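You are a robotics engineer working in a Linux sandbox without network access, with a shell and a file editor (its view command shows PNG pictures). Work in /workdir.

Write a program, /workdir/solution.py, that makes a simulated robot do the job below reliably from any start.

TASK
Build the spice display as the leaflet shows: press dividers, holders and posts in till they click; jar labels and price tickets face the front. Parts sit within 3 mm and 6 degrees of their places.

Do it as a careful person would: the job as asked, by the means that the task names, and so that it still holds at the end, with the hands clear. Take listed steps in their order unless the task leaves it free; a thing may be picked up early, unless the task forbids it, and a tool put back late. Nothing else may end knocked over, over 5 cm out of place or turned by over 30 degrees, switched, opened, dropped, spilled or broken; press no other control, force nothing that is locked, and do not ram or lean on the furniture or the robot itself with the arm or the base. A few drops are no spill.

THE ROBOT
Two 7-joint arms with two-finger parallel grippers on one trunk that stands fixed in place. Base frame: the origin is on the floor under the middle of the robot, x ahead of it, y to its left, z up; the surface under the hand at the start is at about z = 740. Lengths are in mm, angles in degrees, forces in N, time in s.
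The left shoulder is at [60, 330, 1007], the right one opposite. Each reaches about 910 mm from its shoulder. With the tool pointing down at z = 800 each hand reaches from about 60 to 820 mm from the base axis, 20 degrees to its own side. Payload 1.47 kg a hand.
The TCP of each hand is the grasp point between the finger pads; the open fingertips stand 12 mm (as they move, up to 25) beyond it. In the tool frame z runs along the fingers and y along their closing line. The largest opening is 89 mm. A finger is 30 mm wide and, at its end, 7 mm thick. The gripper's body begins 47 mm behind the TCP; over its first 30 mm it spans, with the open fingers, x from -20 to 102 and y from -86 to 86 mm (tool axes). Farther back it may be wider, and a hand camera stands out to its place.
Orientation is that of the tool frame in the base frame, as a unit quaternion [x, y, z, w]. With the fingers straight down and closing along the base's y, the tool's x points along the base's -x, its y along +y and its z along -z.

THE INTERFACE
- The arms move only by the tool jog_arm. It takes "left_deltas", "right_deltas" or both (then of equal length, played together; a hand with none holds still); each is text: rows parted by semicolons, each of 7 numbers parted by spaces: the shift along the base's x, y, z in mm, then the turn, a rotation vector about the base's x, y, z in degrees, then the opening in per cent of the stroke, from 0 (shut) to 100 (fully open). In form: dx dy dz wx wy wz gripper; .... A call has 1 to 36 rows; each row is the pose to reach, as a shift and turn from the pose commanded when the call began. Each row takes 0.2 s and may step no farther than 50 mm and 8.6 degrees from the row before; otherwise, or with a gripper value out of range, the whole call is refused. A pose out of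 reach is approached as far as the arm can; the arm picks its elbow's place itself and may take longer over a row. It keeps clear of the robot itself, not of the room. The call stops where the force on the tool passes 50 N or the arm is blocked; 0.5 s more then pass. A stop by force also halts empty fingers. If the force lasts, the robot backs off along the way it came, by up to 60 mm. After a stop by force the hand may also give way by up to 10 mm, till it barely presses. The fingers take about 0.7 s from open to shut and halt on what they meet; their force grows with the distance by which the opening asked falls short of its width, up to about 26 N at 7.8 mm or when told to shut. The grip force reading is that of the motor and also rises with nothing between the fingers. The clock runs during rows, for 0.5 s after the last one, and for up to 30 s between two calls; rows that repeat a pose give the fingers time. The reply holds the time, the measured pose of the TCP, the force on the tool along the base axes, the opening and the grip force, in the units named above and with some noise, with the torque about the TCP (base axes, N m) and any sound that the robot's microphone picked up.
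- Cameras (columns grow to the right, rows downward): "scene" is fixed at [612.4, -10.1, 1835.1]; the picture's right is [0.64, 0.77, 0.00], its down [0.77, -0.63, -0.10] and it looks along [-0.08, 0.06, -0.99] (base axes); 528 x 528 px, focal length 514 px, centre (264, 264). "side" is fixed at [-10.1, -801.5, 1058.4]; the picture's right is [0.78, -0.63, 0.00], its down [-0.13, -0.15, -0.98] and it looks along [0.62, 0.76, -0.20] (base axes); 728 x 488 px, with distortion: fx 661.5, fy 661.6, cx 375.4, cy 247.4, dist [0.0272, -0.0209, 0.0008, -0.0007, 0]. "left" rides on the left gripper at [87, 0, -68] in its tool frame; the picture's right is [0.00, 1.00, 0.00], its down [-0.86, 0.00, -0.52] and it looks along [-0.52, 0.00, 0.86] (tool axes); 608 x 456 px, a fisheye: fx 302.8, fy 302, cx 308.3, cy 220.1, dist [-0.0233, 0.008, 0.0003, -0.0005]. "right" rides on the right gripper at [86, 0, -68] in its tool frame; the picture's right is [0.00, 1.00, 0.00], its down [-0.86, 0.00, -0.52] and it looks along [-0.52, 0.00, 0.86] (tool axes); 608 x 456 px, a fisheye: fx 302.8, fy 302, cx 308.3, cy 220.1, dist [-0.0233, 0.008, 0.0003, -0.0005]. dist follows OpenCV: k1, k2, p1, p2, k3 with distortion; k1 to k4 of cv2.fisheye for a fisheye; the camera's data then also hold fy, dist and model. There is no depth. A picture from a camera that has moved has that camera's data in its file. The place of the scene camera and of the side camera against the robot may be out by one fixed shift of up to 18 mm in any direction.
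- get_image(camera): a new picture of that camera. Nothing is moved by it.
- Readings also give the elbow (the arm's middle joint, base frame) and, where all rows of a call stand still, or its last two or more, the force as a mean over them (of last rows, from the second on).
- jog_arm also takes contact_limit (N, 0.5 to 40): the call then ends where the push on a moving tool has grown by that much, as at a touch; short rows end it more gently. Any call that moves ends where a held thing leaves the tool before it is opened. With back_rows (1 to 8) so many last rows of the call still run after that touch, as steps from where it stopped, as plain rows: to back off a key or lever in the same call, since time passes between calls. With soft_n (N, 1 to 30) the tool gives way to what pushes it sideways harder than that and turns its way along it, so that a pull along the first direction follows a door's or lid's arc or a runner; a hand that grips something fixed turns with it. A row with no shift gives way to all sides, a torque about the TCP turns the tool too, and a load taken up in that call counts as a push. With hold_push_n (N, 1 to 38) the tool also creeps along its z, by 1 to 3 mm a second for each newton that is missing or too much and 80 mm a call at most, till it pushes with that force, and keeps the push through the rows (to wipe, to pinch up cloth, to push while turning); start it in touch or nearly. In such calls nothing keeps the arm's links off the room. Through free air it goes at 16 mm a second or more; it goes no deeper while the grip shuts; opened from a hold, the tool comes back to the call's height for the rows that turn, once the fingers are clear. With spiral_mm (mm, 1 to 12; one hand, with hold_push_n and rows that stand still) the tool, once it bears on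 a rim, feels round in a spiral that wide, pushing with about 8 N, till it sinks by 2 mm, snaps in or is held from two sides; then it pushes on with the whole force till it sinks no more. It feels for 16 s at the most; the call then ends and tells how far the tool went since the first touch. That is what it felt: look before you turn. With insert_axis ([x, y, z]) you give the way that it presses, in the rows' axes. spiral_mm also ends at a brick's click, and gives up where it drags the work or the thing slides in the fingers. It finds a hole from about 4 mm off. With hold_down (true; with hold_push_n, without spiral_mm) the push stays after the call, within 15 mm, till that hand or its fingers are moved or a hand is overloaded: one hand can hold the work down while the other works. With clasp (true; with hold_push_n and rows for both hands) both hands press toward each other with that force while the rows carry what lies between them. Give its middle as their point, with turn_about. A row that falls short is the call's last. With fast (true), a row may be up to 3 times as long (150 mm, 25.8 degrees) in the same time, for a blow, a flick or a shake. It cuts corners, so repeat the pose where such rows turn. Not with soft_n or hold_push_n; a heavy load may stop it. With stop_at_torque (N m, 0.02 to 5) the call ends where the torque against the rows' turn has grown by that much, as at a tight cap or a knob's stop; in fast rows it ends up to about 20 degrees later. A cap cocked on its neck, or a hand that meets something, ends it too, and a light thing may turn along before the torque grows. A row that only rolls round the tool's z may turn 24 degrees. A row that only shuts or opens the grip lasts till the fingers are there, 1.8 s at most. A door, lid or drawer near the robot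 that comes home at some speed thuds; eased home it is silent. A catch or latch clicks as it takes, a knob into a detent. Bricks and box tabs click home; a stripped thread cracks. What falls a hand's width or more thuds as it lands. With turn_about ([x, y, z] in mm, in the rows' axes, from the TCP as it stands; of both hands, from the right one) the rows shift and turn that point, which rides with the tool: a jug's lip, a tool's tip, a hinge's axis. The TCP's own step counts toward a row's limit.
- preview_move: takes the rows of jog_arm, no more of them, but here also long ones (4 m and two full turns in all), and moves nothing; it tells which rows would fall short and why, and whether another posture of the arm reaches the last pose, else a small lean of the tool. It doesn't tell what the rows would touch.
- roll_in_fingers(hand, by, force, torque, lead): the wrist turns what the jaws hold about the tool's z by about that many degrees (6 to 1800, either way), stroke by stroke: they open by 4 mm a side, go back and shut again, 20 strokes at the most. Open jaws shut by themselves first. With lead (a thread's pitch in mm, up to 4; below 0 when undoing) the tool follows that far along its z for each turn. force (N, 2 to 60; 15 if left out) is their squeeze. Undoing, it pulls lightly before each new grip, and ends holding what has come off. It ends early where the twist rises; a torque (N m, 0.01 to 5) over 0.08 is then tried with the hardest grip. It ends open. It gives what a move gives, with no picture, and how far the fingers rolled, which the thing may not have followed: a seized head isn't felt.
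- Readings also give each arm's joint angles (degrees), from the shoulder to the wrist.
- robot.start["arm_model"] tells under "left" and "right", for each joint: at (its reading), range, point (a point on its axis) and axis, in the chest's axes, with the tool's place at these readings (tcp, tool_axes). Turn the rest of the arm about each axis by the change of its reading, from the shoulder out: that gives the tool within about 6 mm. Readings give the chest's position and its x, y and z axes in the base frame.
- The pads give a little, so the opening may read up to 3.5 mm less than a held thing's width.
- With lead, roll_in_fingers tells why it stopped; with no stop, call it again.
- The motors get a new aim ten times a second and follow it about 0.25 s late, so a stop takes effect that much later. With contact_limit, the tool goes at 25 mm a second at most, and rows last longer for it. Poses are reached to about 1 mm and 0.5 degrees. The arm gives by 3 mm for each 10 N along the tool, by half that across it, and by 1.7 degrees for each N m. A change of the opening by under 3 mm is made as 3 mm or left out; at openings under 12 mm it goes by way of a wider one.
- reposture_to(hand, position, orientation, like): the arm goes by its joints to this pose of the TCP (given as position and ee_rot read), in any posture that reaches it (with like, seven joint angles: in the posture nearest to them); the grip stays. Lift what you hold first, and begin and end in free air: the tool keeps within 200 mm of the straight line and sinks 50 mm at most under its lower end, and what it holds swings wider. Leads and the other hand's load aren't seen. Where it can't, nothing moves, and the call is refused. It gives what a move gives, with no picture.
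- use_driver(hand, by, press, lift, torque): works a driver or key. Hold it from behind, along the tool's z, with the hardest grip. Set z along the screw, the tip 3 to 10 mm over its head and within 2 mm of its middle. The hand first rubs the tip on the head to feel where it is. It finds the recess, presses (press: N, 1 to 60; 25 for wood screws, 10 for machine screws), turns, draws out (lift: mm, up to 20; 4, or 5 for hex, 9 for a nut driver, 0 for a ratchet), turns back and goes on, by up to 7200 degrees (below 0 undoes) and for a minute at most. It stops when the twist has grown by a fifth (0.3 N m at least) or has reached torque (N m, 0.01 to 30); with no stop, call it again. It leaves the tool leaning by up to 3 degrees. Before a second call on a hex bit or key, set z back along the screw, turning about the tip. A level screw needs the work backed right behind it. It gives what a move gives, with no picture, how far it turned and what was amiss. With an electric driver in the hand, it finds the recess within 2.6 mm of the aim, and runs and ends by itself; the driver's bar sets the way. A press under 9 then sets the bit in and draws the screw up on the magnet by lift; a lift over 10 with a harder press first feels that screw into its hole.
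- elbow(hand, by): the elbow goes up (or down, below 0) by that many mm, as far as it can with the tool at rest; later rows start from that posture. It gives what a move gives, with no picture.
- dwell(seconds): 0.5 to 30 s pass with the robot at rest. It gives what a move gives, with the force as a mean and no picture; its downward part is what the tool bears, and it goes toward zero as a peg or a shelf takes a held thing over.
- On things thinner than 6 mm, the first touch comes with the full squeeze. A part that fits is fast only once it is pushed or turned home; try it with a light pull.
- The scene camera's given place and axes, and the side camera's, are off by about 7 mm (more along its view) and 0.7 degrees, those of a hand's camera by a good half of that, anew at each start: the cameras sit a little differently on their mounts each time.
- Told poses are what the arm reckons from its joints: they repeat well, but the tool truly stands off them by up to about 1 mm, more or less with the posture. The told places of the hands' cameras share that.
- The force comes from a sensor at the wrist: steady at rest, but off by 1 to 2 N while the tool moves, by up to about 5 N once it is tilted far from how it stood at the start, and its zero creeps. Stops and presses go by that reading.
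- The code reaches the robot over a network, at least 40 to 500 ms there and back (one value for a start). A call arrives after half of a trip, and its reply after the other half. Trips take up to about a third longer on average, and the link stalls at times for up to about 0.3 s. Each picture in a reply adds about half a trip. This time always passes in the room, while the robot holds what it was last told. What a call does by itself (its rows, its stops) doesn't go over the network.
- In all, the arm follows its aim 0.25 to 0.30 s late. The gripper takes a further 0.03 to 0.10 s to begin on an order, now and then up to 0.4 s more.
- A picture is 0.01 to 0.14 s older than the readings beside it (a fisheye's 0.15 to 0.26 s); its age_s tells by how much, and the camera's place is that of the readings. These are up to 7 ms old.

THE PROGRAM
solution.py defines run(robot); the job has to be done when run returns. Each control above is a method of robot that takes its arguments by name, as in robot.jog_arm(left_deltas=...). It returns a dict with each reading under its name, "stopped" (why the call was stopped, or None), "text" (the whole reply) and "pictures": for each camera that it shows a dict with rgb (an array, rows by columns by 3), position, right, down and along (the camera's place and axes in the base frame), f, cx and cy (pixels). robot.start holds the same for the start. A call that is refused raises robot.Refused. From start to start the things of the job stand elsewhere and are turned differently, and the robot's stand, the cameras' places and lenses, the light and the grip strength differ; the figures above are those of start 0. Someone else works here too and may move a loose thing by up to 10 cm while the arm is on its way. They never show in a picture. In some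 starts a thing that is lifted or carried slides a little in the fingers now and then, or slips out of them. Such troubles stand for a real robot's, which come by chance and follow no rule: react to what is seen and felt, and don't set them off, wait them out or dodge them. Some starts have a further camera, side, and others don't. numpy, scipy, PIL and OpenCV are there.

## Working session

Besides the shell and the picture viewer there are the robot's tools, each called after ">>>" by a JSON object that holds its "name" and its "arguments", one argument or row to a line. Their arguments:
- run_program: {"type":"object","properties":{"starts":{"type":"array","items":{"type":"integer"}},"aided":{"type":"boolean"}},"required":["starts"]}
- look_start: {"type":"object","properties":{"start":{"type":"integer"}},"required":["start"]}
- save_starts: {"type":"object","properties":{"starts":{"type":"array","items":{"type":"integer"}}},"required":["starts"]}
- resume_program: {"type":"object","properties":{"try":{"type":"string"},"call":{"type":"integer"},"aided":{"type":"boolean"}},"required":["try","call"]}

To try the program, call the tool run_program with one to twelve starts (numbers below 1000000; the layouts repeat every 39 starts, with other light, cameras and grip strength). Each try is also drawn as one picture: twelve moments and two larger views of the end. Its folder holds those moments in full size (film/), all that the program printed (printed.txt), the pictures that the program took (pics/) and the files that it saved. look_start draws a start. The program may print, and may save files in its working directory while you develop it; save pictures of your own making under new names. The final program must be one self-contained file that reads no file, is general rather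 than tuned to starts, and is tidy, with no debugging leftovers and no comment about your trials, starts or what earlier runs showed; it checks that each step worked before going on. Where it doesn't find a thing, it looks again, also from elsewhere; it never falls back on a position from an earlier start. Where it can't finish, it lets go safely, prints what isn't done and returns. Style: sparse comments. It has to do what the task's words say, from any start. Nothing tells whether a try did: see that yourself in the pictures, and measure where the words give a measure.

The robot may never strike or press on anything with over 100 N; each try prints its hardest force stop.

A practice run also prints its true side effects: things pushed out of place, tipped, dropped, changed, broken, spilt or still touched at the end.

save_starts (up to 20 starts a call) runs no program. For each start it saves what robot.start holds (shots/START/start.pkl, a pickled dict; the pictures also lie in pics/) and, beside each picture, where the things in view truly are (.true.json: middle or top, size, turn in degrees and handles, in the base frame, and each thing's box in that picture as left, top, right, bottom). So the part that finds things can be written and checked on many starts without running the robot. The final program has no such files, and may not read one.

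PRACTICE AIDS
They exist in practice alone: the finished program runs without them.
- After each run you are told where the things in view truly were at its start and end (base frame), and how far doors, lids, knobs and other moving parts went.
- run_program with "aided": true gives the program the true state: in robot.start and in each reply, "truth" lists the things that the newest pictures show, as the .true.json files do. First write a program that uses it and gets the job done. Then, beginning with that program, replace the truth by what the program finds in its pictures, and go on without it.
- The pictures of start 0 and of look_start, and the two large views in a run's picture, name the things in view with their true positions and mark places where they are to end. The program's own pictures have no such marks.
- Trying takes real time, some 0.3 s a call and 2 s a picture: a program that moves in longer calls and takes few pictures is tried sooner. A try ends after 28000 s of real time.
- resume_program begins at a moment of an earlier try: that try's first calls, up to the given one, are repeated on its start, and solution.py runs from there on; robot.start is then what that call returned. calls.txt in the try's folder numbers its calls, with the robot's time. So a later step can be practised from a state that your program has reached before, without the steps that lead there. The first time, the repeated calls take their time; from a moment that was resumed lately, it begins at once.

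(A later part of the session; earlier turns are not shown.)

```bash
cd /workdir; cat src/a_shapes.py; cat src/d_plan.py
```

```text
"""Builds the spice display: dividers, posts, holders, tickets, back jars, front jars, sign.

Lengths are in mm. A pose is a 4x4 matrix. A part's frame has its origin in the middle of the face
it stands on, z up, and -x to the front of the finished display.
"""
import contextlib
import functools
import itertools

import cv2
import numpy as np
from scipy import ndimage
from scipy.optimize import least_squares
from scipy.spatial import cKDTree
from scipy.spatial.transform import Rotation

X, Y, Z = np.eye(3)
RNG = np.random.default_rng(0)


class Trouble(Exception):
    """A step did not work; the part has to be looked for and tried again."""


# ---------------------------------------------------------------- geometry

def unit(v):
    v = np.asarray(v, float)
    return v / (np.linalg.norm(v, axis=-1, keepdims=True) + 1e-12)


def norm(v):
    return np.linalg.norm(v, axis=-1)


def turn(axis, degrees):
    return Rotation.from_rotvec(np.radians(degrees) * np.asarray(axis, float)).as_matrix()


def rotvec(R):
    return Rotation.from_matrix(R[:3, :3]).as_rotvec(degrees=True)


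def pose(p=(0, 0, 0), R=None):
    T = np.eye(4)
    T[:3, 3] = p
    if R is not None:
        T[:3, :3] = R
    return T


def flat(x, y, z, yaw=0.0):
    return pose((x, y, z), turn(Z, yaw))


def inv(T):
    return pose(-T[:3, :3].T @ T[:3, 3], T[:3, :3].T)


def moved(T, points):
    return np.asarray(points, float) @ T[:3, :3].T + T[:3, 3]


def shifted(T, d):
    return pose(T[:3, 3] + d, T[:3, :3])


def yaw_of(T):
    return np.degrees(np.arctan2(T[1, 0] - T[0, 1], T[0, 0] + T[1, 1]))


def angle(a, b):
    return np.degrees(np.arccos(np.clip(unit(a) @ unit(b), -1, 1)))


def wrap(degrees):
    return (degrees + 180) % 360 - 180


def heading(degrees):
    a = np.radians(degrees)
    return np.stack([np.cos(a), np.sin(a), np.zeros_like(a)], -1)


def tool_axes(yaw, pitch=0.0):
    """Fingers down, camera looking toward the heading yaw; pitch swings the fingers that way."""
    return turn(Z, yaw) @ turn(Y, 180 - pitch)


# ---------------------------------------------------------------- shapes

class Prism:
    """A convex outline drawn out along one axis, with samples of its edges and faces."""

    def __init__(self, outline, lo, hi, axis=2, seen=True):
        a = np.asarray(outline, float)
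        order = np.roll([0, 1, 2], axis + 1)
        lift = lambda q, h: np.c_[q, np.broadcast_to(h, len(q))][:, order]
        side = np.roll(a, -1, 0) - a
        out = lift(unit(side[:, ::-1] * [1, -1]), 0)
        up = np.eye(3)[axis]
        self.seen = seen
        self.corners = np.r_[lift(a, lo), lift(a, hi)]
        self.normals = np.r_[out, [up, -up]]
        self.offsets = (self.corners @ self.normals.T).max(0)
        self.lines = []
        n = len(a)
        for i in range(n):
            j = (i + 1) % n
            self.lines.append((self.corners[i], self.corners[j], out[i], -up))
            self.lines.append((self.corners[n + i], self.corners[n + j], out[i], up))
            self.lines.append((self.corners[i], self.corners[n + i], out[i], out[i - 1]))
        self.plan = a, lo, hi, lift, out, up
        self.frame = np.concatenate([np.linspace(p, q, int(norm(q - p) // 30) + 2) for p, q, _, _ in self.lines])

    def skin(self, step):
        """Points on the faces with their normals and areas."""
        a, lo, hi, lift, out, up = self.plan
        ticks = lambda p, q: p + (q - p) * (np.arange(m := max(1, round((q - p) / step))) + .5) / m
        run = np.r_[0, np.cumsum(norm(np.roll(a, -1, 0) - a))]
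        s, h = [g.ravel() for g in np.meshgrid(ticks(0, max(run[-1], 6 * step)), ticks(lo, hi))]
        s = s * run[-1] / max(run[-1], 6 * step)
        ring = np.stack([np.interp(s, run, np.r_[a[:, k], a[0, k]]) for k in (0, 1)], 1)
        parts = [(lift(ring, h), out[np.searchsorted(run, s) - 1], run[-1] * (hi - lo))]
        grid = np.stack(np.meshgrid(*map(ticks, a.min(0), a.max(0))), -1).reshape(-1, 2)
        grid = grid[(lift(grid, lo) @ out.T <= self.offsets[:-2]).all(1)]
        area = cv2.contourArea(a.astype(np.float32))
        parts += [(lift(grid, h), np.tile(n, (len(grid), 1)), area) for h, n in ((hi, up), (lo, -up))]
        return np.concatenate([np.c_[p, n, np.full(len(p), w / len(p))] for p, n, w in parts])


def box(x, y, z, seen=True):
    x, y, z = [(-v, v) if np.isscalar(v) else sorted(v) for v in (x, y, z)]
    return Prism([(x[0], y[0]), (x[1], y[0]), (x[1], y[1]), (x[0], y[1])], *z, seen=seen)


def rod(radius, lo, hi, x=0, y=0, seen=True):
    n = 32 if radius > 12 else 16
    return Prism(heading(np.arange(n) * 360 / n)[:, :2] * radius * 1.004 + (x, y), lo, hi, seen=seen)


class Shape:
    """A union of prisms, some of which may be clear, with lines marked on it."""

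    def __init__(self, prisms, step=4.0, marks=(), clear=()):
        self.opaque, prisms = len(prisms), [*prisms, *clear]
        self.normals = np.concatenate([p.normals for p in prisms])
        self.offsets = np.concatenate([p.offsets for p in prisms])
        self.first = np.cumsum([0] + [len(p.offsets) for p in prisms[:-1]])
        self.corners = np.concatenate([p.corners for p in prisms])
        self.prisms = prisms
        self.lo, self.hi = self.corners.min(0), self.corners.max(0)
        self.centre, self.radius = (self.lo + self.hi) / 2, norm(self.hi - self.lo) / 2
        edges, rims = [], []
        for lines, seen in [(p.lines, p.seen) for p in prisms] + [(marks, True)]:
            for a, b, n1, n2 in lines:
                length = norm(b - a)
                m = max(1, round(length / step))
                points = a + (b - a) * ((np.arange(m) + .5) / m)[:, None]
                rims.append(points)
                if seen:
                    edges.append(np.c_[points, np.tile(np.r_[(b - a) / length, n1, n2, length / m], (m, 1))])
        edges = np.concatenate(edges)
        self.edges = edges[self.distance(edges[:, :3]) > -.2]
        skin = np.concatenate([p.skin(step) for p in prisms])
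        self.skin = skin[self.distance(skin[:, :3] + .3 * skin[:, 3:6]) > 0]
        points = np.concatenate([self.corners] + rims + [self.skin[:, :3]])
        self.points = points[np.unique(np.round(points / (.8 * step)), axis=0, return_index=True)[1]]

    def distance(self, points):
        """Negative inside; outside, never more than the true distance."""
        return np.maximum.reduceat(points @ self.normals.T - self.offsets, self.first, axis=1).min(1)

    def hides(self, eye, points, grow=0.0, short=1.0):
        """Whether the line from the eye to a little short of each point passes through the shape."""
        d = points - eye
        slope = d @ self.normals.T
        slope[abs(slope) < 1e-9] = 1e-9
        t = (self.offsets + grow - self.normals @ eye) / slope
        enter = np.maximum.reduceat(np.where(slope < 0, t, 0), self.first, axis=1)
        leave = np.minimum.reduceat(np.where(slope > 0, t, (1 - short / norm(d))[:, None]), self.first, axis=1)
        return (np.maximum(enter, 0) < leave)[:, :self.opaque].any(1)


def drawn(corners, normal):
    """A closed line on a face."""
    corners = np.array(corners, float)
    return [(a, b, normal, normal) for a, b in zip(corners, np.roll(corners, 1, 0))]


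def label_lines():
    """The borders of a jar label's white field."""
    out = heading(180 + np.linspace(-LABEL, LABEL, 13))
    arcs = [(23.3 * a + z * Z, 23.3 * b + z * Z, unit(a + b), unit(a + b)) for a, b in zip(out, out[1:]) for z in (18.5, 44)]
    return arcs + [(23.3 * n + 18.5 * Z, 23.3 * n + 56 * Z, n, n) for n in out[[0, -1]]]


def divider_outline():
    arc = heading(np.linspace(0, 90, 5))[:, :2] * 10
    return np.r_[[(0, -50)], arc[::-1] * (1, -1) + (29.5, -40), arc + (29.5, 40), [(0, 50)]]


# The kit, and its places as the leaflet's plan shows them.
TABLE_TO_MAT, TABLE_TO_BASE = 12, 18
PAINTED_FROM = {'jar': 67, 'ticket': 22}
FLOORS = ('base', 'parts mat', 'jar mat')
PAINTS = {'base': 'white', 'parts mat': 'blue', 'jar mat': 'blue', 'leaflet': 'pale', 'divider': 'dark', 'post': 'any',
          'holder': 'pale', 'sign': 'green'}
COLOURS, LANES, LABEL = ('red', 'yellow', 'green'), (58, 0, -58), 75.3
DIVIDER_PLACES = [(-8, y, 0) for y in (87, 29, -29, -87)]
POST_PLACES = [(68, y, 0) for y in (80, -80)]
HOLDER_X, JAR_ROWS, SIGN_PLACE, TICKET_Z = -70, (21, -31), (68, 0, 115), 2
HOLES = np.array([(HOLDER_X, y + d, 3.7) for y in LANES for d in (-16, 16)]
                 + [(x + d, y, 3.7) for x, y, _ in DIVIDER_PLACES for d in (-34, 34)]
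                 + [(x, y, 4.7) for x, y, _ in POST_PLACES])
MAT_DIVIDERS = [(-80, y, 0) for y in (78, 26, -26, -78)]
MAT_POSTS = [(118.5, y, 10) for y in (60, -60)]
MAT_HOLDERS = [(15, y, 0) for y in (82, 0, -82)]
MAT_TICKETS = [(-100, y, 0) for y in (80, 0, -80)]

JAR = [rod(21, 0, 1.4, seen=False), rod(22.7, 1.4, 67.1), rod(22.5, 67.1, 83.7)]
LABELLED_JAR = Shape(JAR, 4, label_lines())
SHAPES = {
    'base': Shape([box(85, 110, (-9.7, 0)), box(85, 110, (-18, -9.7), seen=False), box((47.5, 52.8), 99.7, (0, 21.5))], 6,
                  [line for x, y, r in HOLES for line in drawn(heading(np.arange(12) * 30) * r * 1.05 + (x, y, 0), Z)]),
    'parts mat': Shape([box(145, 120, (-12, 0))] + [rod(10.5, 0, 34, x, y) for x, y, _ in MAT_POSTS], 8),
    'jar mat': Shape([box(145, 120, (-12, 0))] + [box((x - 1, x + 1), 110, (0, 10)) for x in (-103, -97)], 8),
    'leaflet': Shape([Prism([(0, 0), (257, 148.5), (0, 185)], -210, 210, axis=1)], 12),
    'divider': Shape([Prism(divider_outline(), -2.35, 2.35, axis=1), box(50, 4.6, (0, .5))]
                     + [rod(3, -7.6, 0, x, 0) for x in (-34, 34)]),
    'post': Shape([rod(6.5, 0, 115.2), rod(3.9, 115.2, 132.4), rod(4, -9.6, 0)]),
    'holder': Shape([box(5.7, 23.2, (0, 3.6)), box(5.7, (23.2, 25.8), (0, 19.8)), box(5.7, (-25.8, -23.2), (0, 19.8))]
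                    + [rod(2.85, -7.4, 0, 0, y) for y in (-16, 16)], 3,
                    clear=[box((s * 1.5, s * 4.9), 23.2, (3.6, 19.5)) for s in (-1, 1)]),
    'ticket': Shape([box(1, 21.9, (0, 35.6))], 3, drawn([(-1, 19.4, 2.6), (-1, 19.4, 21.5), (-1, -19.4, 21.5), (-1, -19.4, 2.6)], -X)),
    'jar': Shape(JAR, 5),
    'sign': Shape([box(5.8, 74, (.7, 54.6)), rod(8.75, 0, 54.7, 0, 80), rod(8.75, 0, 54.7, 0, -80)], 5),
}


class Thing:
    """A part or fixture, and where it is believed to be (None while that is unknown)."""

    def __init__(self, kind, where=None, colour=None, shape=None):
        self.kind, self.pose, self.colour = kind, where, colour
        self.shape = shape or SHAPES[kind]
        self.paint, self.placed = colour or PAINTS.get(kind), False
        self.last, self.views = None, []

    def __str__(self):
        return f'{self.colour} {self.kind}' if self.colour else self.kind

    @property
    def centre(self):
        return moved(self.pose, self.shape.centre)

    def distance(self, points, within=40.0):
        """The least distance of the points from the thing, if it is under within."""
        q = moved(inv(self.pose), points)
        q = q[((q > self.shape.lo - within) & (q < self.shape.hi + within)).all(1)]
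        return min(self.shape.distance(q).min(), within) if len(q) else within


def fingertip(gap):
    """How far the fingertips stand beyond the TCP at this opening."""
    return np.interp(gap, [0, 13, 30, 49, 70, 89], [25, 25, 24, 22, 18, 12])


@functools.cache
def gripper(gap, camera=True):
    """The hand in the tool frame, at a whole number of mm of opening."""
    tip, h = fingertip(gap), gap / 2
    knee = np.interp(gap, [0, 49, 89], [-34, -44, -60])
    prisms = [box(28, 52, (-90, -46)), box(37, 52, (-160, -90)), box((-60, -33), 22, (-122, -82))]
    if camera:
        prisms += [box((76, 113), 14, (-101, -65)), Prism([(-127, 37), (-115, 37), (-88, 85), (-98, 88)], -5, 5, axis=1)]
    for s in (-1, 1):
        link = np.array([(h + 2, tip - 42), (h + 2, -46), (h + 44, knee - 22), (h + 52, knee - 8),
                         (h + 48, knee), (h + 14, tip - 42)]) * (s, 1)
        hull = cv2.convexHull(link.astype(np.float32))[:, 0]
        prisms += [box(16, (s * h, s * (h + 7)), (tip - 11, tip)),
                   box(16, (s * h, s * (h + 13)), (tip - 42, tip - 11)), Prism(hull, -15, 15, axis=0)]
    return Shape(prisms, 5)


# ---------------------------------------------------------------- grasps

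# For each part: the closing line, the width along it, and points for the pads,
# each with how far the fingertips go past it and a cost.
PINCHES = {
    'divider': [(Y, 5, [((0, 0, 30), 10, 0), ((0, 0, 30), 4, 2), ((32, 0, 26), 10, 2), ((-32, 0, 26), 10, 2)]),
                (Z, 40, [((0, 0, 20), 3, 4)])],
    'post': [(heading(a), 13, [((0, 0, 98), 12, 0), ((0, 0, 60), 4.5, 2)]) for a in range(0, 180, 30)],
    'holder': [(X, 9, [((0, 0, 13), 8, 0), ((0, 0, 16), 5, .4)]),
               (Y, 52, [((0, 0, z), 4, 3 + abs(z - 10) / 6) for z in (10, 17, 3, 24, -4)])],
    'ticket': [(X, 2, [((0, 0, 31), 6, 0), ((0, 0, 33), 3, .5)] + [((0, y, z), 4, 4) for y in (-17, 17) for z in (5, 20)])],
    'jar': [(heading(a), 46, [((0, 0, 76), 9, 0), ((0, 0, 79), 4.5, 1), ((0, 0, 36), 10, 3)]) for a in range(0, 180, 15)],
    'sign': [(X, 12, [((0, y, 42), 12, abs(y) / 30) for y in (0, 45, -45)]),
             (Z, 55, [((0, y, 27.5), 6, 3 + abs(y) / 45) for y in (0, 45, -45)])],
}
TURNS = {'divider': (0, 180), 'holder': (0, 180), 'sign': (0, 180), 'post': range(0, 360, 30)}
HOVER = 30


def apart(a, b, within=12.0):
    return min(a.distance(moved(b.pose, b.shape.points), within), b.distance(moved(a.pose, a.shape.points), within))


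def hand_at(T, gap):
    return Thing('hand', T, shape=gripper(round(gap)))


def backed(T, distance):
    return shifted(T, -distance * T[:3, 2])


class Grasp:
    """A way to hold a part: the pose of the tool in the part's frame."""

    def __init__(self, kind, tcp, width, cost=0.0):
        self.kind, self.tcp, self.width, self.cost = kind, tcp, width, cost

    def possible(self):
        return apart(hand_at(self.tcp, self.width + 2), Thing(self.kind, np.eye(4))) > .3


@functools.cache
def grasps(kind):
    found = []
    for axis, width, points in PINCHES[kind]:
        for (point, past, cost), degrees, s in itertools.product(points, range(0, 360, 15), (1, -1)):
            approach = turn(axis, degrees) @ (X if axis[2] else -Z)
            R = np.c_[np.cross(s * axis, approach), s * axis, approach]
            found.append(Grasp(kind, pose(point + approach * (past - fingertip(width)), R), width, cost))
    return found


class Stance:
    """An arm holding a part, by a grasp, where the part rests or is to rest."""

    def __init__(self, arm, grasp, where, placing):
        self.arm, self.grasp, self.where, self.placing = arm, grasp, where, placing
        self.tcp = where @ grasp.tcp
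        self.tilt = angle(self.tcp[:3, 2], -Z)
        self.way = unit(Z - self.tcp[:3, 1] * self.tcp[2, 1])
        facing = np.arctan2(-self.tcp[0, 1], self.tcp[1, 1]) - np.arctan2(*(self.tcp[:3, 3] - arm.shoulder)[1::-1])
        self.twist = wrap(np.degrees(facing) - 180)
        stretch = max(norm(self.tcp[:3, 3] - 247 * self.tcp[:3, 2] - arm.shoulder) - 660, 0)
        self.cost = (grasp.cost / 2 + (self.tilt / (22 if placing else 32)) ** 2 + (self.twist / 170) ** 4 + (stretch / 55) ** 2
                     + (not placing) * max(-arm.outward * self.tcp[1, 3], 0) / 100)
        self.gap = self.extra = None

    def hover(self):
        """The tool's pose with the fingertips above the part's top."""
        top = moved(self.where, SHAPES[self.grasp.kind].corners)[:, 2].max()
        return shifted(self.tcp, self.way * (top + HOVER - moved(self.tcp, gripper(round(self.gap)).corners)[:, 2].min()))

    def judge(self, obstacles):
        """Picks the opening to come or leave with, and returns the further cost of tight room; inf if it can't be done."""
        if self.extra is None:
            self.extra = self.tightness(obstacles)
        return self.extra

    def tightness(self, obstacles):
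        arm, width = self.arm, self.grasp.width
        if norm(self.tcp[:3, 3] - 247 * self.tcp[:3, 2] - arm.shoulder) > 725 or not self.grasp.possible:
            return np.inf
        near = [t for t in obstacles if norm(t.centre - self.tcp[:3, 3]) < t.shape.radius + 260]
        if (least := self.spare(self.tcp, width + 1, near)) < 0:
            return np.inf
        for h in (0, 70):
            if (q := arm.posture(shifted(self.tcp, h * self.way))) is None or arm.link_room(q, obstacles) < AMPLE:
                return np.inf
        for cost, more in enumerate((16, 11, 7, 4) if self.placing else (26, 18, 12, 8, 5)):
            self.gap = min(max(width + more, 13), 88)
            if min(self.spare(shifted(self.tcp, h * self.way), self.gap, near) for h in (0, 12, 30, 55, 85)) >= min(more / 8, 2):
                return (.15 if self.placing else .35) * cost + .1 * max(5 - least, 0)
        return np.inf

    def spare(self, T, gap, obstacles):
        """Room beyond the least that the fingers need, and that the rest of the hand needs."""
        hand = hand_at(T, gap)
        points, fingers = moved(T, hand.shape.points), hand.shape.points[:, 2] > fingertip(gap) - 43
        floors = [t for t in obstacles if t.kind in FLOORS]
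        if self.arm.rig.room(points[fingers], floors, 2) < 1.2:
            return -1.0
        spare = self.arm.rig.room(points[~fingers], obstacles, 11) - 5
        for thing in obstacles:
            if thing not in floors and norm(thing.centre - T[:3, 3]) < thing.shape.radius + 90 and spare >= 0:
                spare = min(spare, apart(hand, thing) - 1)
        return spare


def cheapest(options, obstacles, count=1):
    """Of (cost, stances) options, those few that cost least once their stances are judged."""
    best = []
    for cost, stances in sorted(options, key=lambda option: option[0]):
        if len(best) >= count and cost >= best[count - 1][0]:
            break
        for stance in sorted(stances, key=lambda s: s.extra is None):
            if (cost := cost + stance.judge(obstacles)) == np.inf:
                break
        else:
            best = sorted(best + [(cost, stances)], key=lambda option: option[0])
    return best[:count]


def meeting(give, take, obstacles):
    """A pose in free air at which the part can pass from one grasp to the other, with its cost; None if there is none."""
    a, b = give.grasp.tcp, take.grasp.tcp
    if not 25 < angle(a[:3, 2], b[:3, 2]) < 125:
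        return None
    room = min(apart(hand_at(backed(U, d), one.grasp.width + 16), hand_at(V, two.grasp.width), 15)
               for U, V, one, two in ((b, a, take, give), (a, b, give, take)) for d in (0, 20, 45))
    if room < 4:
        return None
    down, across = unit(a[:3, 2] + b[:3, 2]), unit(a[:3, 2] - b[:3, 2])
    middle = (give.arm.shoulder + take.arm.shoulder) / 2
    level = Rotation.align_vectors([-Z, unit(take.arm.shoulder - give.arm.shoulder)], [down, across])[0].as_matrix()
    choices = itertools.product((0, 25, -25, 50, -50), (0, 20, -20), (380, 460, 320), (-110, -60, -10))
    for spin, lean, x, z in sorted(choices, key=lambda c: abs(c[0]) / 25 + abs(c[1]) / 20 + abs(c[2] - 380) / 60 + (c[3] + 110) / 70)[:45]:
        R = turn(Z, spin) @ turn(X, lean) @ level
        M = pose(middle + (x, 0, z) - R @ (a + b)[:3, 3] / 2, R)
        poses = [(s.arm, backed(M @ s.grasp.tcp, d)) for s in (give, take) for d in (0, 55)]
        if all(arm.rig.room(moved(T, gripper(60).points), obstacles, 25) >= 25 and arm.posture(T) is not None for arm, T in poses):
            return M, (15 - room) / 8 + (abs(spin) + abs(lean)) / 60
    return None


class Plan:
    """How a part gets to its goal: taken up by one stance, set down by another, between hands at meet if they differ."""

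    def __init__(self, cost, pick, place, meet=None):
        self.cost, self.pick, self.place, self.meet = cost, pick, place, meet


def plan(arms, part, goals, obstacles, holding=None):
    """The best plan to bring the part to one of the goals, or None. holding: the stance of an arm that has it already."""
    goals = [goal @ flat(0, 0, 0, yaw) for goal in goals for yaw in TURNS.get(part.kind, (0,))]
    places_by = lambda arm, grasp: [s for goal in goals if goal[2, :3] @ grasp.tcp[:3, 2] < -.62 for s in [Stance(arm, grasp, goal, True)]]
    if holding:
        picks = [holding]
    elif any(apart(Thing(part.kind, shifted(part.pose, h * Z)), t) < 0 for h in (10, 25, 45) for t in obstacles if t.kind in PINCHES):
        return None
    else:
        picks = [Stance(arm, grasp, part.pose, False) for grasp in grasps(part.kind) for arm in arms
                 if part.pose[2, :3] @ grasp.tcp[:3, 2] < -.48 and abs(part.pose[2, :3] @ grasp.tcp[:3, 1]) < .5]
    direct = cheapest([(pick.cost + place.cost + abs(pick.twist - place.twist) / 200, (pick, place))
                       for pick in picks for place in places_by(pick.arm, pick.grasp)], obstacles)
    plans = [Plan(cost, *stances) for cost, stances in direct]
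    for arm in arms:
        if plans and min(p.cost for p in plans) < 6:
            break
        gives = cheapest([(s.cost, (s,)) for s in picks if s.arm is arm], obstacles, 24)
        takes = gives and cheapest([(s.cost, (s,)) for grasp in grasps(part.kind) for s in places_by(arm.other, grasp)], obstacles, 24)
        for cost, give, take in sorted(((a + b + 4, give, take) for a, (give,) in gives for b, (take,) in takes), key=lambda o: o[0]):
            if plans and cost >= min(p.cost for p in plans) - .5:
                break
            if met := meeting(give, take, obstacles):
                plans.append(Plan(cost + met[1], give, take, met[0]))
    return min(plans, key=lambda p: p.cost, default=None)
```

```bash
cd /workdir; cat src/b_vision2.py; cat src/b_vision3.py
```

```text
# ---------------------------------------------------------------- colour

def soft(x, edge, width):
    return .5 + .5 * np.tanh((x - edge) / width)


@functools.lru_cache(8)
def logs(view):
    blurred = cv2.GaussianBlur(view.rgb.astype(np.float32), (0, 0), .7)
    return np.log((blurred + 6) / (view.white + 6)).astype(np.float32)


@functools.lru_cache(40)
def likeness(view, paint):
    """For each pixel, from 0 to 1, how like that paint it is; the base plate counts as white."""
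    if paint == 'ground':
        return np.maximum(likeness(view, 'blue'), likeness(view, 'wood'))
    if paint == 'any':
        return 1 - likeness(view, 'ground')
    L = cv2.GaussianBlur(logs(view), (0, 0), .6)
    a, b, light = L[..., 0] - L[..., 1], L[..., 1] - L[..., 2], L.mean(2)
    grey = lambda width: soft(-abs(a + b + .03), -width, .06) * soft(-abs(a - b), -.22, .06)
    return {
        'red': lambda: soft(a, .48, .1),
        'yellow': lambda: soft(b, .62, .12) * soft(-abs(a - .2), -.25, .08),
        'green': lambda: soft(b - a, .42, .1) * soft(-a, .2, .08),
        'blue': lambda: soft(-a - b, .31, .06) * soft(-b, .07, .05) * soft(light, -1.75, .15),
        'wood': lambda: soft(a + b, .28, .07) * soft(-abs(b - a - .1), -.22, .06) * soft(-b, -.52, .08) * soft(light, -1.5, .2),
        'white': lambda: grey(.2) * soft(light, -.6, .15),
        'pale': lambda: grey(.22) * soft(light, -1.15, .15),
        'dark': lambda: np.maximum(grey(.34) * soft(-light, 1.1, .15), soft(-light, 1.7, .15) * soft(-abs(a - b), -.3, .1)),
    }[paint]().astype(np.float32)


@functools.lru_cache(40)
def usable(view):
    """The pixels that lie inside the lens's field and are not taken up by the robot."""
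    return view.inside(np.stack(np.indices(view.rgb.shape[:2])[::-1], -1), 1) & ~covered(view, view.blockers)


def covered(view, things, grow=2):
    """The pixels that the things take up."""
    mask = np.zeros(view.rgb.shape[:2], np.uint8)
    for thing in things:
        for prism in thing.shape.prisms:
            points = moved(thing.pose, prism.frame)
            ahead = unit(points - view.eye) @ view.pose[:3, 2]
            if ahead.max() > .3:
                uv = view.project(points[ahead > -.1])
                cv2.fillConvexPoly(mask, cv2.convexHull(np.round(uv).astype(np.int32)), 1)
    return cv2.dilate(mask, np.ones((2 * grow + 1,) * 2, np.uint8)) > 0


def evidence(view, paint, others):
    """For each pixel: up to 1 for the paint, down to -1 for bare table, mat or base, 0 on other known things."""
    base = covered(view, [t for t in others if t.kind == 'base'], 1)
    if paint == 'blue':
        E = likeness(view, 'blue') - likeness(view, 'wood')
    else:
        E = likeness(view, paint) - np.maximum(likeness(view, 'ground'), base * likeness(view, 'white'))
    if paint in ('pale', 'any'):
        E[base] = 0
    E[covered(view, [t for t in others if t.kind not in FLOORS])] = 0
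    return E * usable(view)


def nudged(T, centre, frame, twists):
    """Poses T after each shift and turn (about centre), given in the axes of frame."""
    R = Rotation.from_rotvec(twists[:, 3:] @ frame.T, degrees=True).as_matrix()
    poses = np.tile(np.eye(4), (len(twists), 1, 1))
    poses[:, :3, :3] = R @ T[:3, :3]
    poses[:, :3, 3] = centre + twists[:, :3] @ frame.T + R @ (T[:3, 3] - centre)
    return poses


def maximise(score, size, rounds=7, count=200):
    """Cross-entropy search round 0, with a first spread of 1."""
    mean, root = np.zeros(size), np.eye(size)
    for _ in range(rounds):
        trials = mean + RNG.standard_normal((count, size)) @ root
        trials[0] = mean
        values = score(trials)
        best = trials[np.argsort(-values)[:count // 10]]
        root = np.linalg.cholesky(.75 * np.cov(best.T).reshape(size, size) + .25 * root.T @ root).T
        mean = best[:5].mean(0)
    return mean


class Blotch:
    """Judges poses of a thing by the colours that its faces would cover."""

    def __init__(self, thing, views, others):
        self.thing, self.views = thing, views
        skin = thing.shape.skin
        keep = np.random.default_rng(1).permutation(len(skin))[:260]
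        self.skin, self.area = skin[keep], skin[keep, 6] * len(skin) / len(keep)
        self.main = self.skin[:, 2] > PAINTED_FROM.get(thing.kind, -99)
        self.maps = [[evidence(view, paint, others) for paint in (thing.paint, 'any')[:2 - self.main.all()]] for view in views]

    def __call__(self, poses):
        """For each pose, the area that speaks for it less that against, and the whole area in sight."""
        R = poses[:, :3, :3].transpose(0, 2, 1)
        points, normals = self.skin[:, :3] @ R + poses[:, None, :3, 3], self.skin[:, 3:6] @ R
        score = whole = 0
        for view, maps in zip(self.views, self.maps):
            facing = np.maximum((unit(view.eye - points) * normals).sum(2), 0) * self.area * np.where(self.main, 1, .15)
            uv = view.project(points)
            E = np.where(self.main, sample(maps[0], uv), sample(maps[-1], uv))
            score, whole = score + (facing * E).sum(1), whole + (facing * abs(E)).sum(1)
        return score / len(self.views), whole / len(self.views)

    def share(self, T):
        """From -1 to 1: how far the colours agree with that pose; near 0 also where little of it is seen."""
        score, whole = self(T[None])
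        return score[0] / (whole[0] + .02 * self.area.sum())

    def spill(self, T):
        """How much of the thing's paint lies close round it, as with a patch of something larger."""
        there = [Thing(self.thing.kind, T)]
        rings = [maps[0][covered(view, there, 7) & ~covered(view, there, 3)] for view, maps in zip(self.views, self.maps)]
        ring = np.concatenate(rings)
        return np.maximum(ring, 0).sum() / (abs(ring).sum() + 1)

    def improve(self, T, spread):
        centre, spread = moved(T, self.thing.shape.centre), np.array(spread, float)
        poses = lambda x: nudged(T, centre, np.eye(3), x * spread)
        pull = .001 * self.area.sum()
        return poses(maximise(lambda x: self(poses(x))[0] - pull * (x * x).sum(1), 6, count=120)[None])[0]


# ---------------------------------------------------------------- edges

TRUST = 40


class Outline:
    """The edges of a thing that a view should show, and the image edges found across each of them."""

    def __init__(self, thing, T, view, others, moves, reach):
        edges = thing.shape.edges
        eye = moved(inv(T), view.eye)
        towards = eye - edges[:, :3]
        first, second = (edges[:, 6:9] * towards).sum(1) > 0, (edges[:, 9:12] * towards).sum(1) > 0
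        bend = (edges[:, 6:9] * edges[:, 9:12]).sum(1)
        keep = (first != second) | (first & second & ((bend < .8) | (bend > .9999)))
        keep[keep] = ~thing.shape.hides(eye, edges[keep, :3], -.15)
        points = moved(T, edges[:, :3])
        keep[keep] = view.inside(view.project(points[keep]), 5)
        keep[keep] = unhidden(view.eye, points[keep], others, .3) & unhidden(view.eye, points[keep], view.blockers, 1.5)
        edges, points, rim = edges[keep], points[keep], (first != second)[keep]
        self.keep = keep  #dev
        uv = view.project(points)
        along = view.project(points + edges[:, 3:6] @ T[:3, :3].T) - uv
        self.weight = np.minimum(norm(along) * edges[:, 12], 8) / 4 * np.where(rim, 1, .6)
        along = unit(along)
        across = along[:, ::-1] * (1, -1)
        outward = view.project(points + (edges[:, 6:9] + edges[:, 9:12]) @ T[:3, :3].T) - uv
        across *= np.where((across * outward).sum(1) < 0, -1, 1)[:, None]
        self.uv, self.across = uv, across  #dev
        self.slopes = np.stack([((view.project(moved(U, edges[:, :3])) - uv) * across).sum(1) for U in moves], 1) * 20
        steps = np.arange(-reach - 2, reach + 2.1, .5)
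        line = uv[:, None] + across[:, None] * steps[:, None]
        profile = sum(sample(logs(view), line + along[:, None] * t) for t in (-2, -.7, .7, 2)) / 4
        change, contrast = (norm(values[:, 2:] - values[:, :-2]) for values in (np.exp(profile), profile[:, 1:-1]))
        before, here, after = change[:, :-2], change[:, 1:-1], change[:, 2:]
        strength = ((here > before) & (here >= after)) * (contrast ** 2 / (contrast ** 2 + .003 + .25 * contrast)) ** .7
        if thing.paint not in ('any', 'pale') or thing.kind == 'holder':
            inner = sample(likeness(view, thing.paint), line[:, 2:-2] - 1.5 * across[:, None])
            painted = rim & (edges[:, 2] > PAINTED_FROM.get(thing.kind, -99) - 1)
            strength *= np.where(painted[:, None], .45 + .75 * inner, 1)
        place = steps[2:-2] + .25 * (before - after) / np.minimum(before - 2 * here + after, -1e-9)
        best = np.argsort(-strength, 1)[:, :6]
        self.found, self.strength = np.take_along_axis(place, best, 1), np.take_along_axis(strength, best, 1)


def fit(thing, views, others, spread, frame=np.eye(3), start=None, riders=()):
    """Lays the edges of the thing, and of riders fixed to it, on those in the views.

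    spread tells how far off it may be, in mm and degrees along and about the frame's axes.
    Returns the pose, the share of the edges that was met, and the length of edge in sight (px).
    """
    start = thing.pose if start is None else start
    centre = moved(start, thing.shape.centre)
    basis = np.diag(np.array(spread, float))[np.array(spread) > 0]
    at = lambda x: nudged(start, centre, frame, np.atleast_2d(x) @ basis)
    x, size = np.zeros(len(basis)), len(basis)
    pixels = max(view.f[0] / norm(centre - view.eye) for view in views)
    wide = 2.2 * pixels * np.hypot(max(spread[:3]), np.radians(max(spread[3:])) * thing.shape.radius * .7)
    for scale, blur in ((1, 1.3), (.3, .9), (0, .7)):
        reach = int(np.clip(wide * scale + 3, 4, 30))
        outlines = [Outline(one, at(x)[0] @ link, view, [t for t in others if t is not one], at(x + np.eye(size) / 20) @ link, reach)
                    for one, link in [(thing, np.eye(4))] + [(r, inv(thing.pose) @ r.pose) for r in riders] for view in views]
        weight, slopes, found, strength = (np.concatenate([getattr(o, name) for o in outlines])
                                           for name in ('weight', 'slopes', 'found', 'strength'))
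        if (length := 4 * weight.sum()) < 16:
            return start, 0.0, 0.0
        # Neighbouring samples err together, so that long edges count for no more than this.
        weight *= min(1, TRUST / weight.sum())
        step = np.zeros(size)
        if scale:
            grid = np.arange(-reach - 3, reach + 3.1, .5)
            table = (strength[..., None] * np.exp(-.5 * ((grid - found[..., None]) / blur) ** 2)).max(1)
            rows = np.arange(len(table))

            def score(trials):
                index = np.clip(np.round((trials * scale @ slopes.T - grid[0]) * 2), 0, len(grid) - 1).astype(int)
                return table[rows, index] @ weight - .5 * ((x + trials * scale) ** 2).sum(1)

            step = scale * maximise(score, size, count=500)
        for _ in range(6):
            miss = found - (slopes @ step)[:, None]
            pull = strength * np.exp(-.5 * (miss / blur) ** 2)
            pick = np.arange(len(miss)), pull.argmax(1)
            w = weight * pull[pick] / blur ** 2
            step += np.linalg.solve(slopes.T @ (w[:, None] * slopes) + np.eye(size), slopes.T @ (w * miss[pick]) - x - step)
        x = x + step
    met = weight @ (np.minimum(strength / .25, 1) * np.exp(-.5 * (miss / .9) ** 2)).max(1) / weight.sum()
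    note('fit', thing, start, at(x)[0], met, length, [view.id for view in views])  #dev
    return at(x)[0], met, length


# ---------------------------------------------------------------- print

def paper(view, points, normals, others):
    """How much like white paper a face looks at those points, and how much each reading counts."""
    uv = view.project(points)
    facing = np.clip((unit(view.eye - points) * normals).sum(1) - .15, 0, 1)
    seen = view.inside(uv) & (facing > 0)
    seen[seen] = unhidden(view.eye, points[seen], others + view.blockers, 1.5)
    L = sample(logs(view), uv)
    tint = np.hypot(L[:, 0] - L[:, 1], L[:, 1] - L[:, 2] - .03)
    return soft(-tint, -.19, .07), facing * seen * 200 / norm(view.eye - points)


# How much paler than the coloured band above it a label's field is, in a mix of channels that is 1 at half way.
PALER = {'red': (-2.9, 1.75, 1.15), 'yellow': (-1.3, -1.3, 2.6), 'green': (6, -8.6, 2.6)}


def label_turn(jar, T, views, others):
    """The turn about the jar's axis that brings its front onto the label's middle, and how clearly that is seen."""
    degrees = np.arange(0, 360, 2.)
    normals = heading(degrees + 180)
    points = moved(T, normals[:, None] * 23.2 + np.outer((48, 50, 52, 22, 27, 32, 36, 40), Z))
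    votes = 0
    for view in views:
        uv = view.project(points)
        seen = view.inside(uv) & unhidden(view.eye, points.reshape(-1, 3), others + view.blockers, 1.5).reshape(-1, 8)
        pale = np.ma.array(sample(logs(view), uv) @ PALER[jar.colour], mask=~seen)
        label = soft(np.ma.median(pale[:, 3:], 1) - np.ma.median(pale[:, :3], 1), 1, .4) - .5
        towards = view.eye - points[:, 4]
        votes += label.filled(0) * np.clip((unit(towards) * (normals @ T[:3, :3].T)).sum(1) - .2, 0, .5) * 400 / np.maximum(norm(towards), 150)
    score = np.clip(LABEL - abs(wrap(degrees - degrees[:, None])), -1, 1) @ votes
    best = degrees[score.argmax()]
    return wrap(best), score.max() - score[abs(wrap(degrees - best)) > 12].max()


def upright_print(thing, T, views, others):
    """Of the poses that give a ticket or the sign the same outline as T, the one that matches its print, and how clearly."""
    low, high = (5, 19), (25, 33)
    if thing.kind == 'sign':
        low, high = (34, 43), (12, 21)
    grid = np.array([(y, z) for y in np.linspace(-.6, .6, 17) * thing.shape.hi[1] for z in np.linspace(0, 1, 5)])
    middle, depth = pose(thing.shape.centre), 6 if thing.kind == 'sign' else 1
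    options = []
    for R in [np.eye(3), turn(X, 180)] + [turn(Y, 180), turn(Z, 180)] * (thing.kind == 'ticket'):
        U, score = T @ middle @ pose(R=R) @ inv(middle), 0
        for view, side, band in itertools.product(views, (-1, 1), (low, high)):
            points = np.c_[np.full(len(grid), side * depth), grid[:, 0], np.interp(grid[:, 1], (0, 1), band)]
            white, weight = paper(view, moved(U, points), side * U[:3, 0], others)
            score += ((white - .3) * weight).sum() * (band is low and (side < 0 or thing.kind == 'sign'))
        options.append((score, U))
    options.sort(key=lambda option: -option[0])
    return options[0][1], options[0][0] - options[1][0]


def lane_colours(leaflet, views, others):
    """The colours of the three lanes from the left, as the leaflet's plan shows them; None if it is unclear."""
    face = leaflet.pose @ pose(R=turn(Y, 30))
    points = moved(face, [(-1, y + d, z) for y in (-81, -104.5, -128) for d in (-3, 0, 3) for z in (28, 34, 40, 46, 52)])
    votes = np.zeros((3, 3))
    for view in views:
        uv = view.project(points)
        seen = view.inside(uv) & unhidden(view.eye, points, others + view.blockers, 2)
        L = sample(logs(view), uv)
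        a, b = L[:, 0] - L[:, 1], L[:, 1] - L[:, 2]
        votes += (seen * np.array([a > .3, (b > .5) & (abs(a - .1) < .2), a < -.15])).reshape(3, 3, -1).sum(2)
    order = votes.argmax(0)
    note('lanes', votes.ravel())  #dev
    return [COLOURS[i] for i in order] if len(set(order)) == 3 and votes.max(0).min() > 8 else None


# ---------------------------------------------------------------- search

# The axes of a part that can point up when it is at rest, each with the turns that look different.
RESTS = {'divider': [(Z, 180), (Y, 360)], 'post': [(Z, 1), (X, 360)], 'ticket': [(Z, 180), (X, 360)],
         'holder': [(Z, 180), (X, 360), (-Z, 180), (Y, 360)], 'jar': [(Z, 1), (X, 360), (-Z, 1)], 'sign': [(Z, 180), (X, 180)]}
ROUND = ('jar', 'post')


def floor_under(point, things, table):
    for thing in things:
        if thing.kind in FLOORS and (abs(moved(inv(thing.pose), point)[:2]) < thing.shape.hi[:2]).all():
            return thing.pose[2, 3]
    return table


def level_map(views, maps, centre, reach, step):
    """The mean of the views' maps on the level of centre, and the points it was taken at."""
    ticks = np.arange(-reach, reach + 1, step)
    grid = centre + np.stack(np.meshgrid(ticks, ticks, [0], indexing='ij'), -1)[:, :, 0]
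    return sum(sample(E, view.project(grid)) for view, E in zip(views, maps)) / len(views), grid


def guesses(blotch, others, table, centre, reach):
    """Poses at rest, within reach of centre, wherever a patch of the thing's colour could be it."""
    shape, kind, poses = blotch.thing.shape, blotch.thing.kind, []
    painted = shape.skin[shape.skin[:, 2] > PAINTED_FROM.get(kind, -99), :3].mean(0)
    ring = abs(norm(np.stack(np.indices((91, 91)), -1) - 45) * 3 - min(shape.radius, 60) - 15) < 10
    for up, period in RESTS[kind]:
        R = turn(X, 180) if up[2] < 0 else turn(np.cross(up, Z), 90)
        height = (R @ painted)[2] - (shape.corners @ up).min()
        E, grid = level_map(blotch.views, [m[0] for m in blotch.maps], np.r_[centre[:2], table + 8 + height], reach + 90, 3)
        E = (cv2.GaussianBlur(E, (0, 0), np.sort(shape.hi - shape.lo)[1] / 13)
             - 2 * cv2.filter2D(np.maximum(E, 0), -1, ring / ring.sum()))
        tops = np.argwhere((E == ndimage.maximum_filter(E, 7)) & (norm((grid - centre)[..., :2]) < reach))
        for i, j in sorted(tops, key=lambda top: -E[tuple(top)])[:8]:
            point = np.r_[grid[i, j, :2], floor_under(grid[i, j], others, table) + height]
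            poses += [flat(*point, yaw) @ pose(-R @ painted, R) for yaw in range(0, period, 15)]
    return np.reshape(poses, (-1, 4, 4))


def at_rest(thing, T, others, table):
    """The nearest pose in which the thing lies or stands flat on what is under it."""
    up = max((axis * s for axis, _ in RESTS[thing.kind] for s in (1, -1)), key=lambda axis: T[2, :3] @ axis)
    if thing.kind in ROUND and abs(T[2, 2]) < .7:
        up = unit(T[2, :3] * (1, 1, 0))
    R = Rotation.align_vectors([Z], [T[:3, :3] @ up])[0].as_matrix() @ T[:3, :3]
    centre = moved(T, thing.shape.centre)
    U = pose(centre - R @ thing.shape.centre, R)
    U[2, 3] = floor_under(centre, others, table) - (thing.shape.corners @ up).min()
    return U


class Sighting:
    """A thing fitted to the views from a first guess, with how far the pictures bear it out."""

    def __init__(self, blotch, others, start, spread):
        if blotch.thing.kind in ROUND and start[2, 2] > .9:
            spread = (*spread[:5], 0)
        self.pose, self.met, self.length = fit(blotch.thing, blotch.views, others, spread, start=start)
        self.share, self.spill = blotch.share(self.pose), blotch.spill(self.pose)
        self.worth = self.met + .5 * self.share - .6 * self.spill - 15 / (self.length + 15)
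        note('sight', blotch.thing, self.pose, self.met, self.length, self.share, self.spill, self.worth)  #dev


def best_of(blotch, others, poses, count, per_place):
    """Sightings from the likeliest few of the poses that differ from each other."""
    shape, chosen = blotch.thing.shape, []
    score, whole = blotch(poses)
    for T in poses[np.argsort(-score / np.sqrt(whole + 1))]:
        near = [U for U in chosen if norm(moved(U, shape.centre) - moved(T, shape.centre)) < shape.radius]
        if len(chosen) < count and len(near) < per_place and all(norm(rotvec(T @ inv(U))) > 40 for U in near):
            chosen.append(T)
    chosen = [blotch.improve(T, (5 + shape.radius / 10,) * 2 + (2, 1, 1, 8)) for T in chosen]
    return [Sighting(blotch, others, T, (2.5, 2.5, 1.5, 1.5, 1.5, 4)) for T in chosen if blotch.share(T) > 0]


def search(thing, views, others, table, centre, reach):
    """The best sighting of the thing within reach of centre, or None."""
    blotch, worth = Blotch(thing, views, others), lambda sighting: sighting.worth
    found = []
    for count, per_place in ((5, 2), (6, 6)):
        if len(poses := guesses(blotch, others, table, centre, reach)):
            found += best_of(blotch, others, poses, count, per_place)
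        if not found:
            return None
        centre, reach = moved(max(found, key=worth).pose, thing.shape.centre), thing.shape.radius * .6
    wide = 3 + thing.shape.radius / 15
    for _ in range(2):
        found.append(Sighting(blotch, others, max(found, key=worth).pose, (wide, wide, 3, 4, 4, 4)))
    best = max(found, key=worth)
    resting = Sighting(blotch, others, at_rest(thing, best.pose, others, table), (2, 2, .3, .3, .3, 3))
    return resting if resting.worth > best.worth - .05 else best


def find_mats(views, base, table):
    """Rough places of the blue mats, taken to face roughly the way that the base does."""
    E, grid = level_map(views, [evidence(view, 'blue', [base]) for view in views], np.r_[base.pose[:2, 3], table + TABLE_TO_MAT], 700, 5)
    best = []
    for yaw in yaw_of(base.pose) + np.arange(-60, 61, 3):
        x, y = (np.stack(np.indices((101, 101)) * 5. - 250, -1) @ turn(Z, yaw)[:2, :2]).transpose(2, 0, 1)
        outside = np.maximum(abs(x) - 145, abs(y) - 120)
        S = cv2.filter2D(E, -1, ((outside < 0) * 1. - (abs(outside - 15) < 15)).astype(np.float32), borderType=cv2.BORDER_CONSTANT)
        best += [(S[i, j], flat(*grid[i, j], yaw)) for i, j in np.argwhere((S == ndimage.maximum_filter(S, 41)) & (S > 500))]
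    mats = []
    for _, T in sorted(best, key=lambda option: -option[0]):
        if all(norm((T - U)[:3, 3]) > 220 for U in mats):
            mats.append(T)
    return mats[:2]


def find_leaflet(views, others, base, table):
    """The leaflet behind the base: a pale face that rises from bare table."""
    leaflet = Thing('leaflet')
    poses = np.array([base.pose @ flat(x, y, table - base.pose[2, 3], yaw) for x in range(100, 400, 12)
                      for y in range(-300, 301, 20) for yaw in range(-32, 33, 4)])
    face = [(.58 * z, y, z) for z in (8, 20, 45, 80) for y in np.linspace(-195, 195, 9)]
    beside = [(x, y, 0) for x in (-10, -25) for y in np.linspace(-195, 195, 9)] + [(x, y, 0) for x in (0, 20, 40) for y in (-235, 235)]
    points = np.array(face + beside) @ poses[:, :3, :3].transpose(0, 2, 1) + poses[:, None, :3, 3]
    signs = np.r_[np.ones(len(face)), np.full(len(beside), -1.5)]
    score = sum(sample(evidence(view, 'pale', others), view.project(points)) @ signs for view in views)
    fits = [fit(leaflet, views, others, (8, 14, 0, 0, 0, 2), start=T) for T in poses[np.argsort(-score)[:4]]]
    leaflet.pose, met, _ = max(fits, key=lambda result: result[1])
    return leaflet, met
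```

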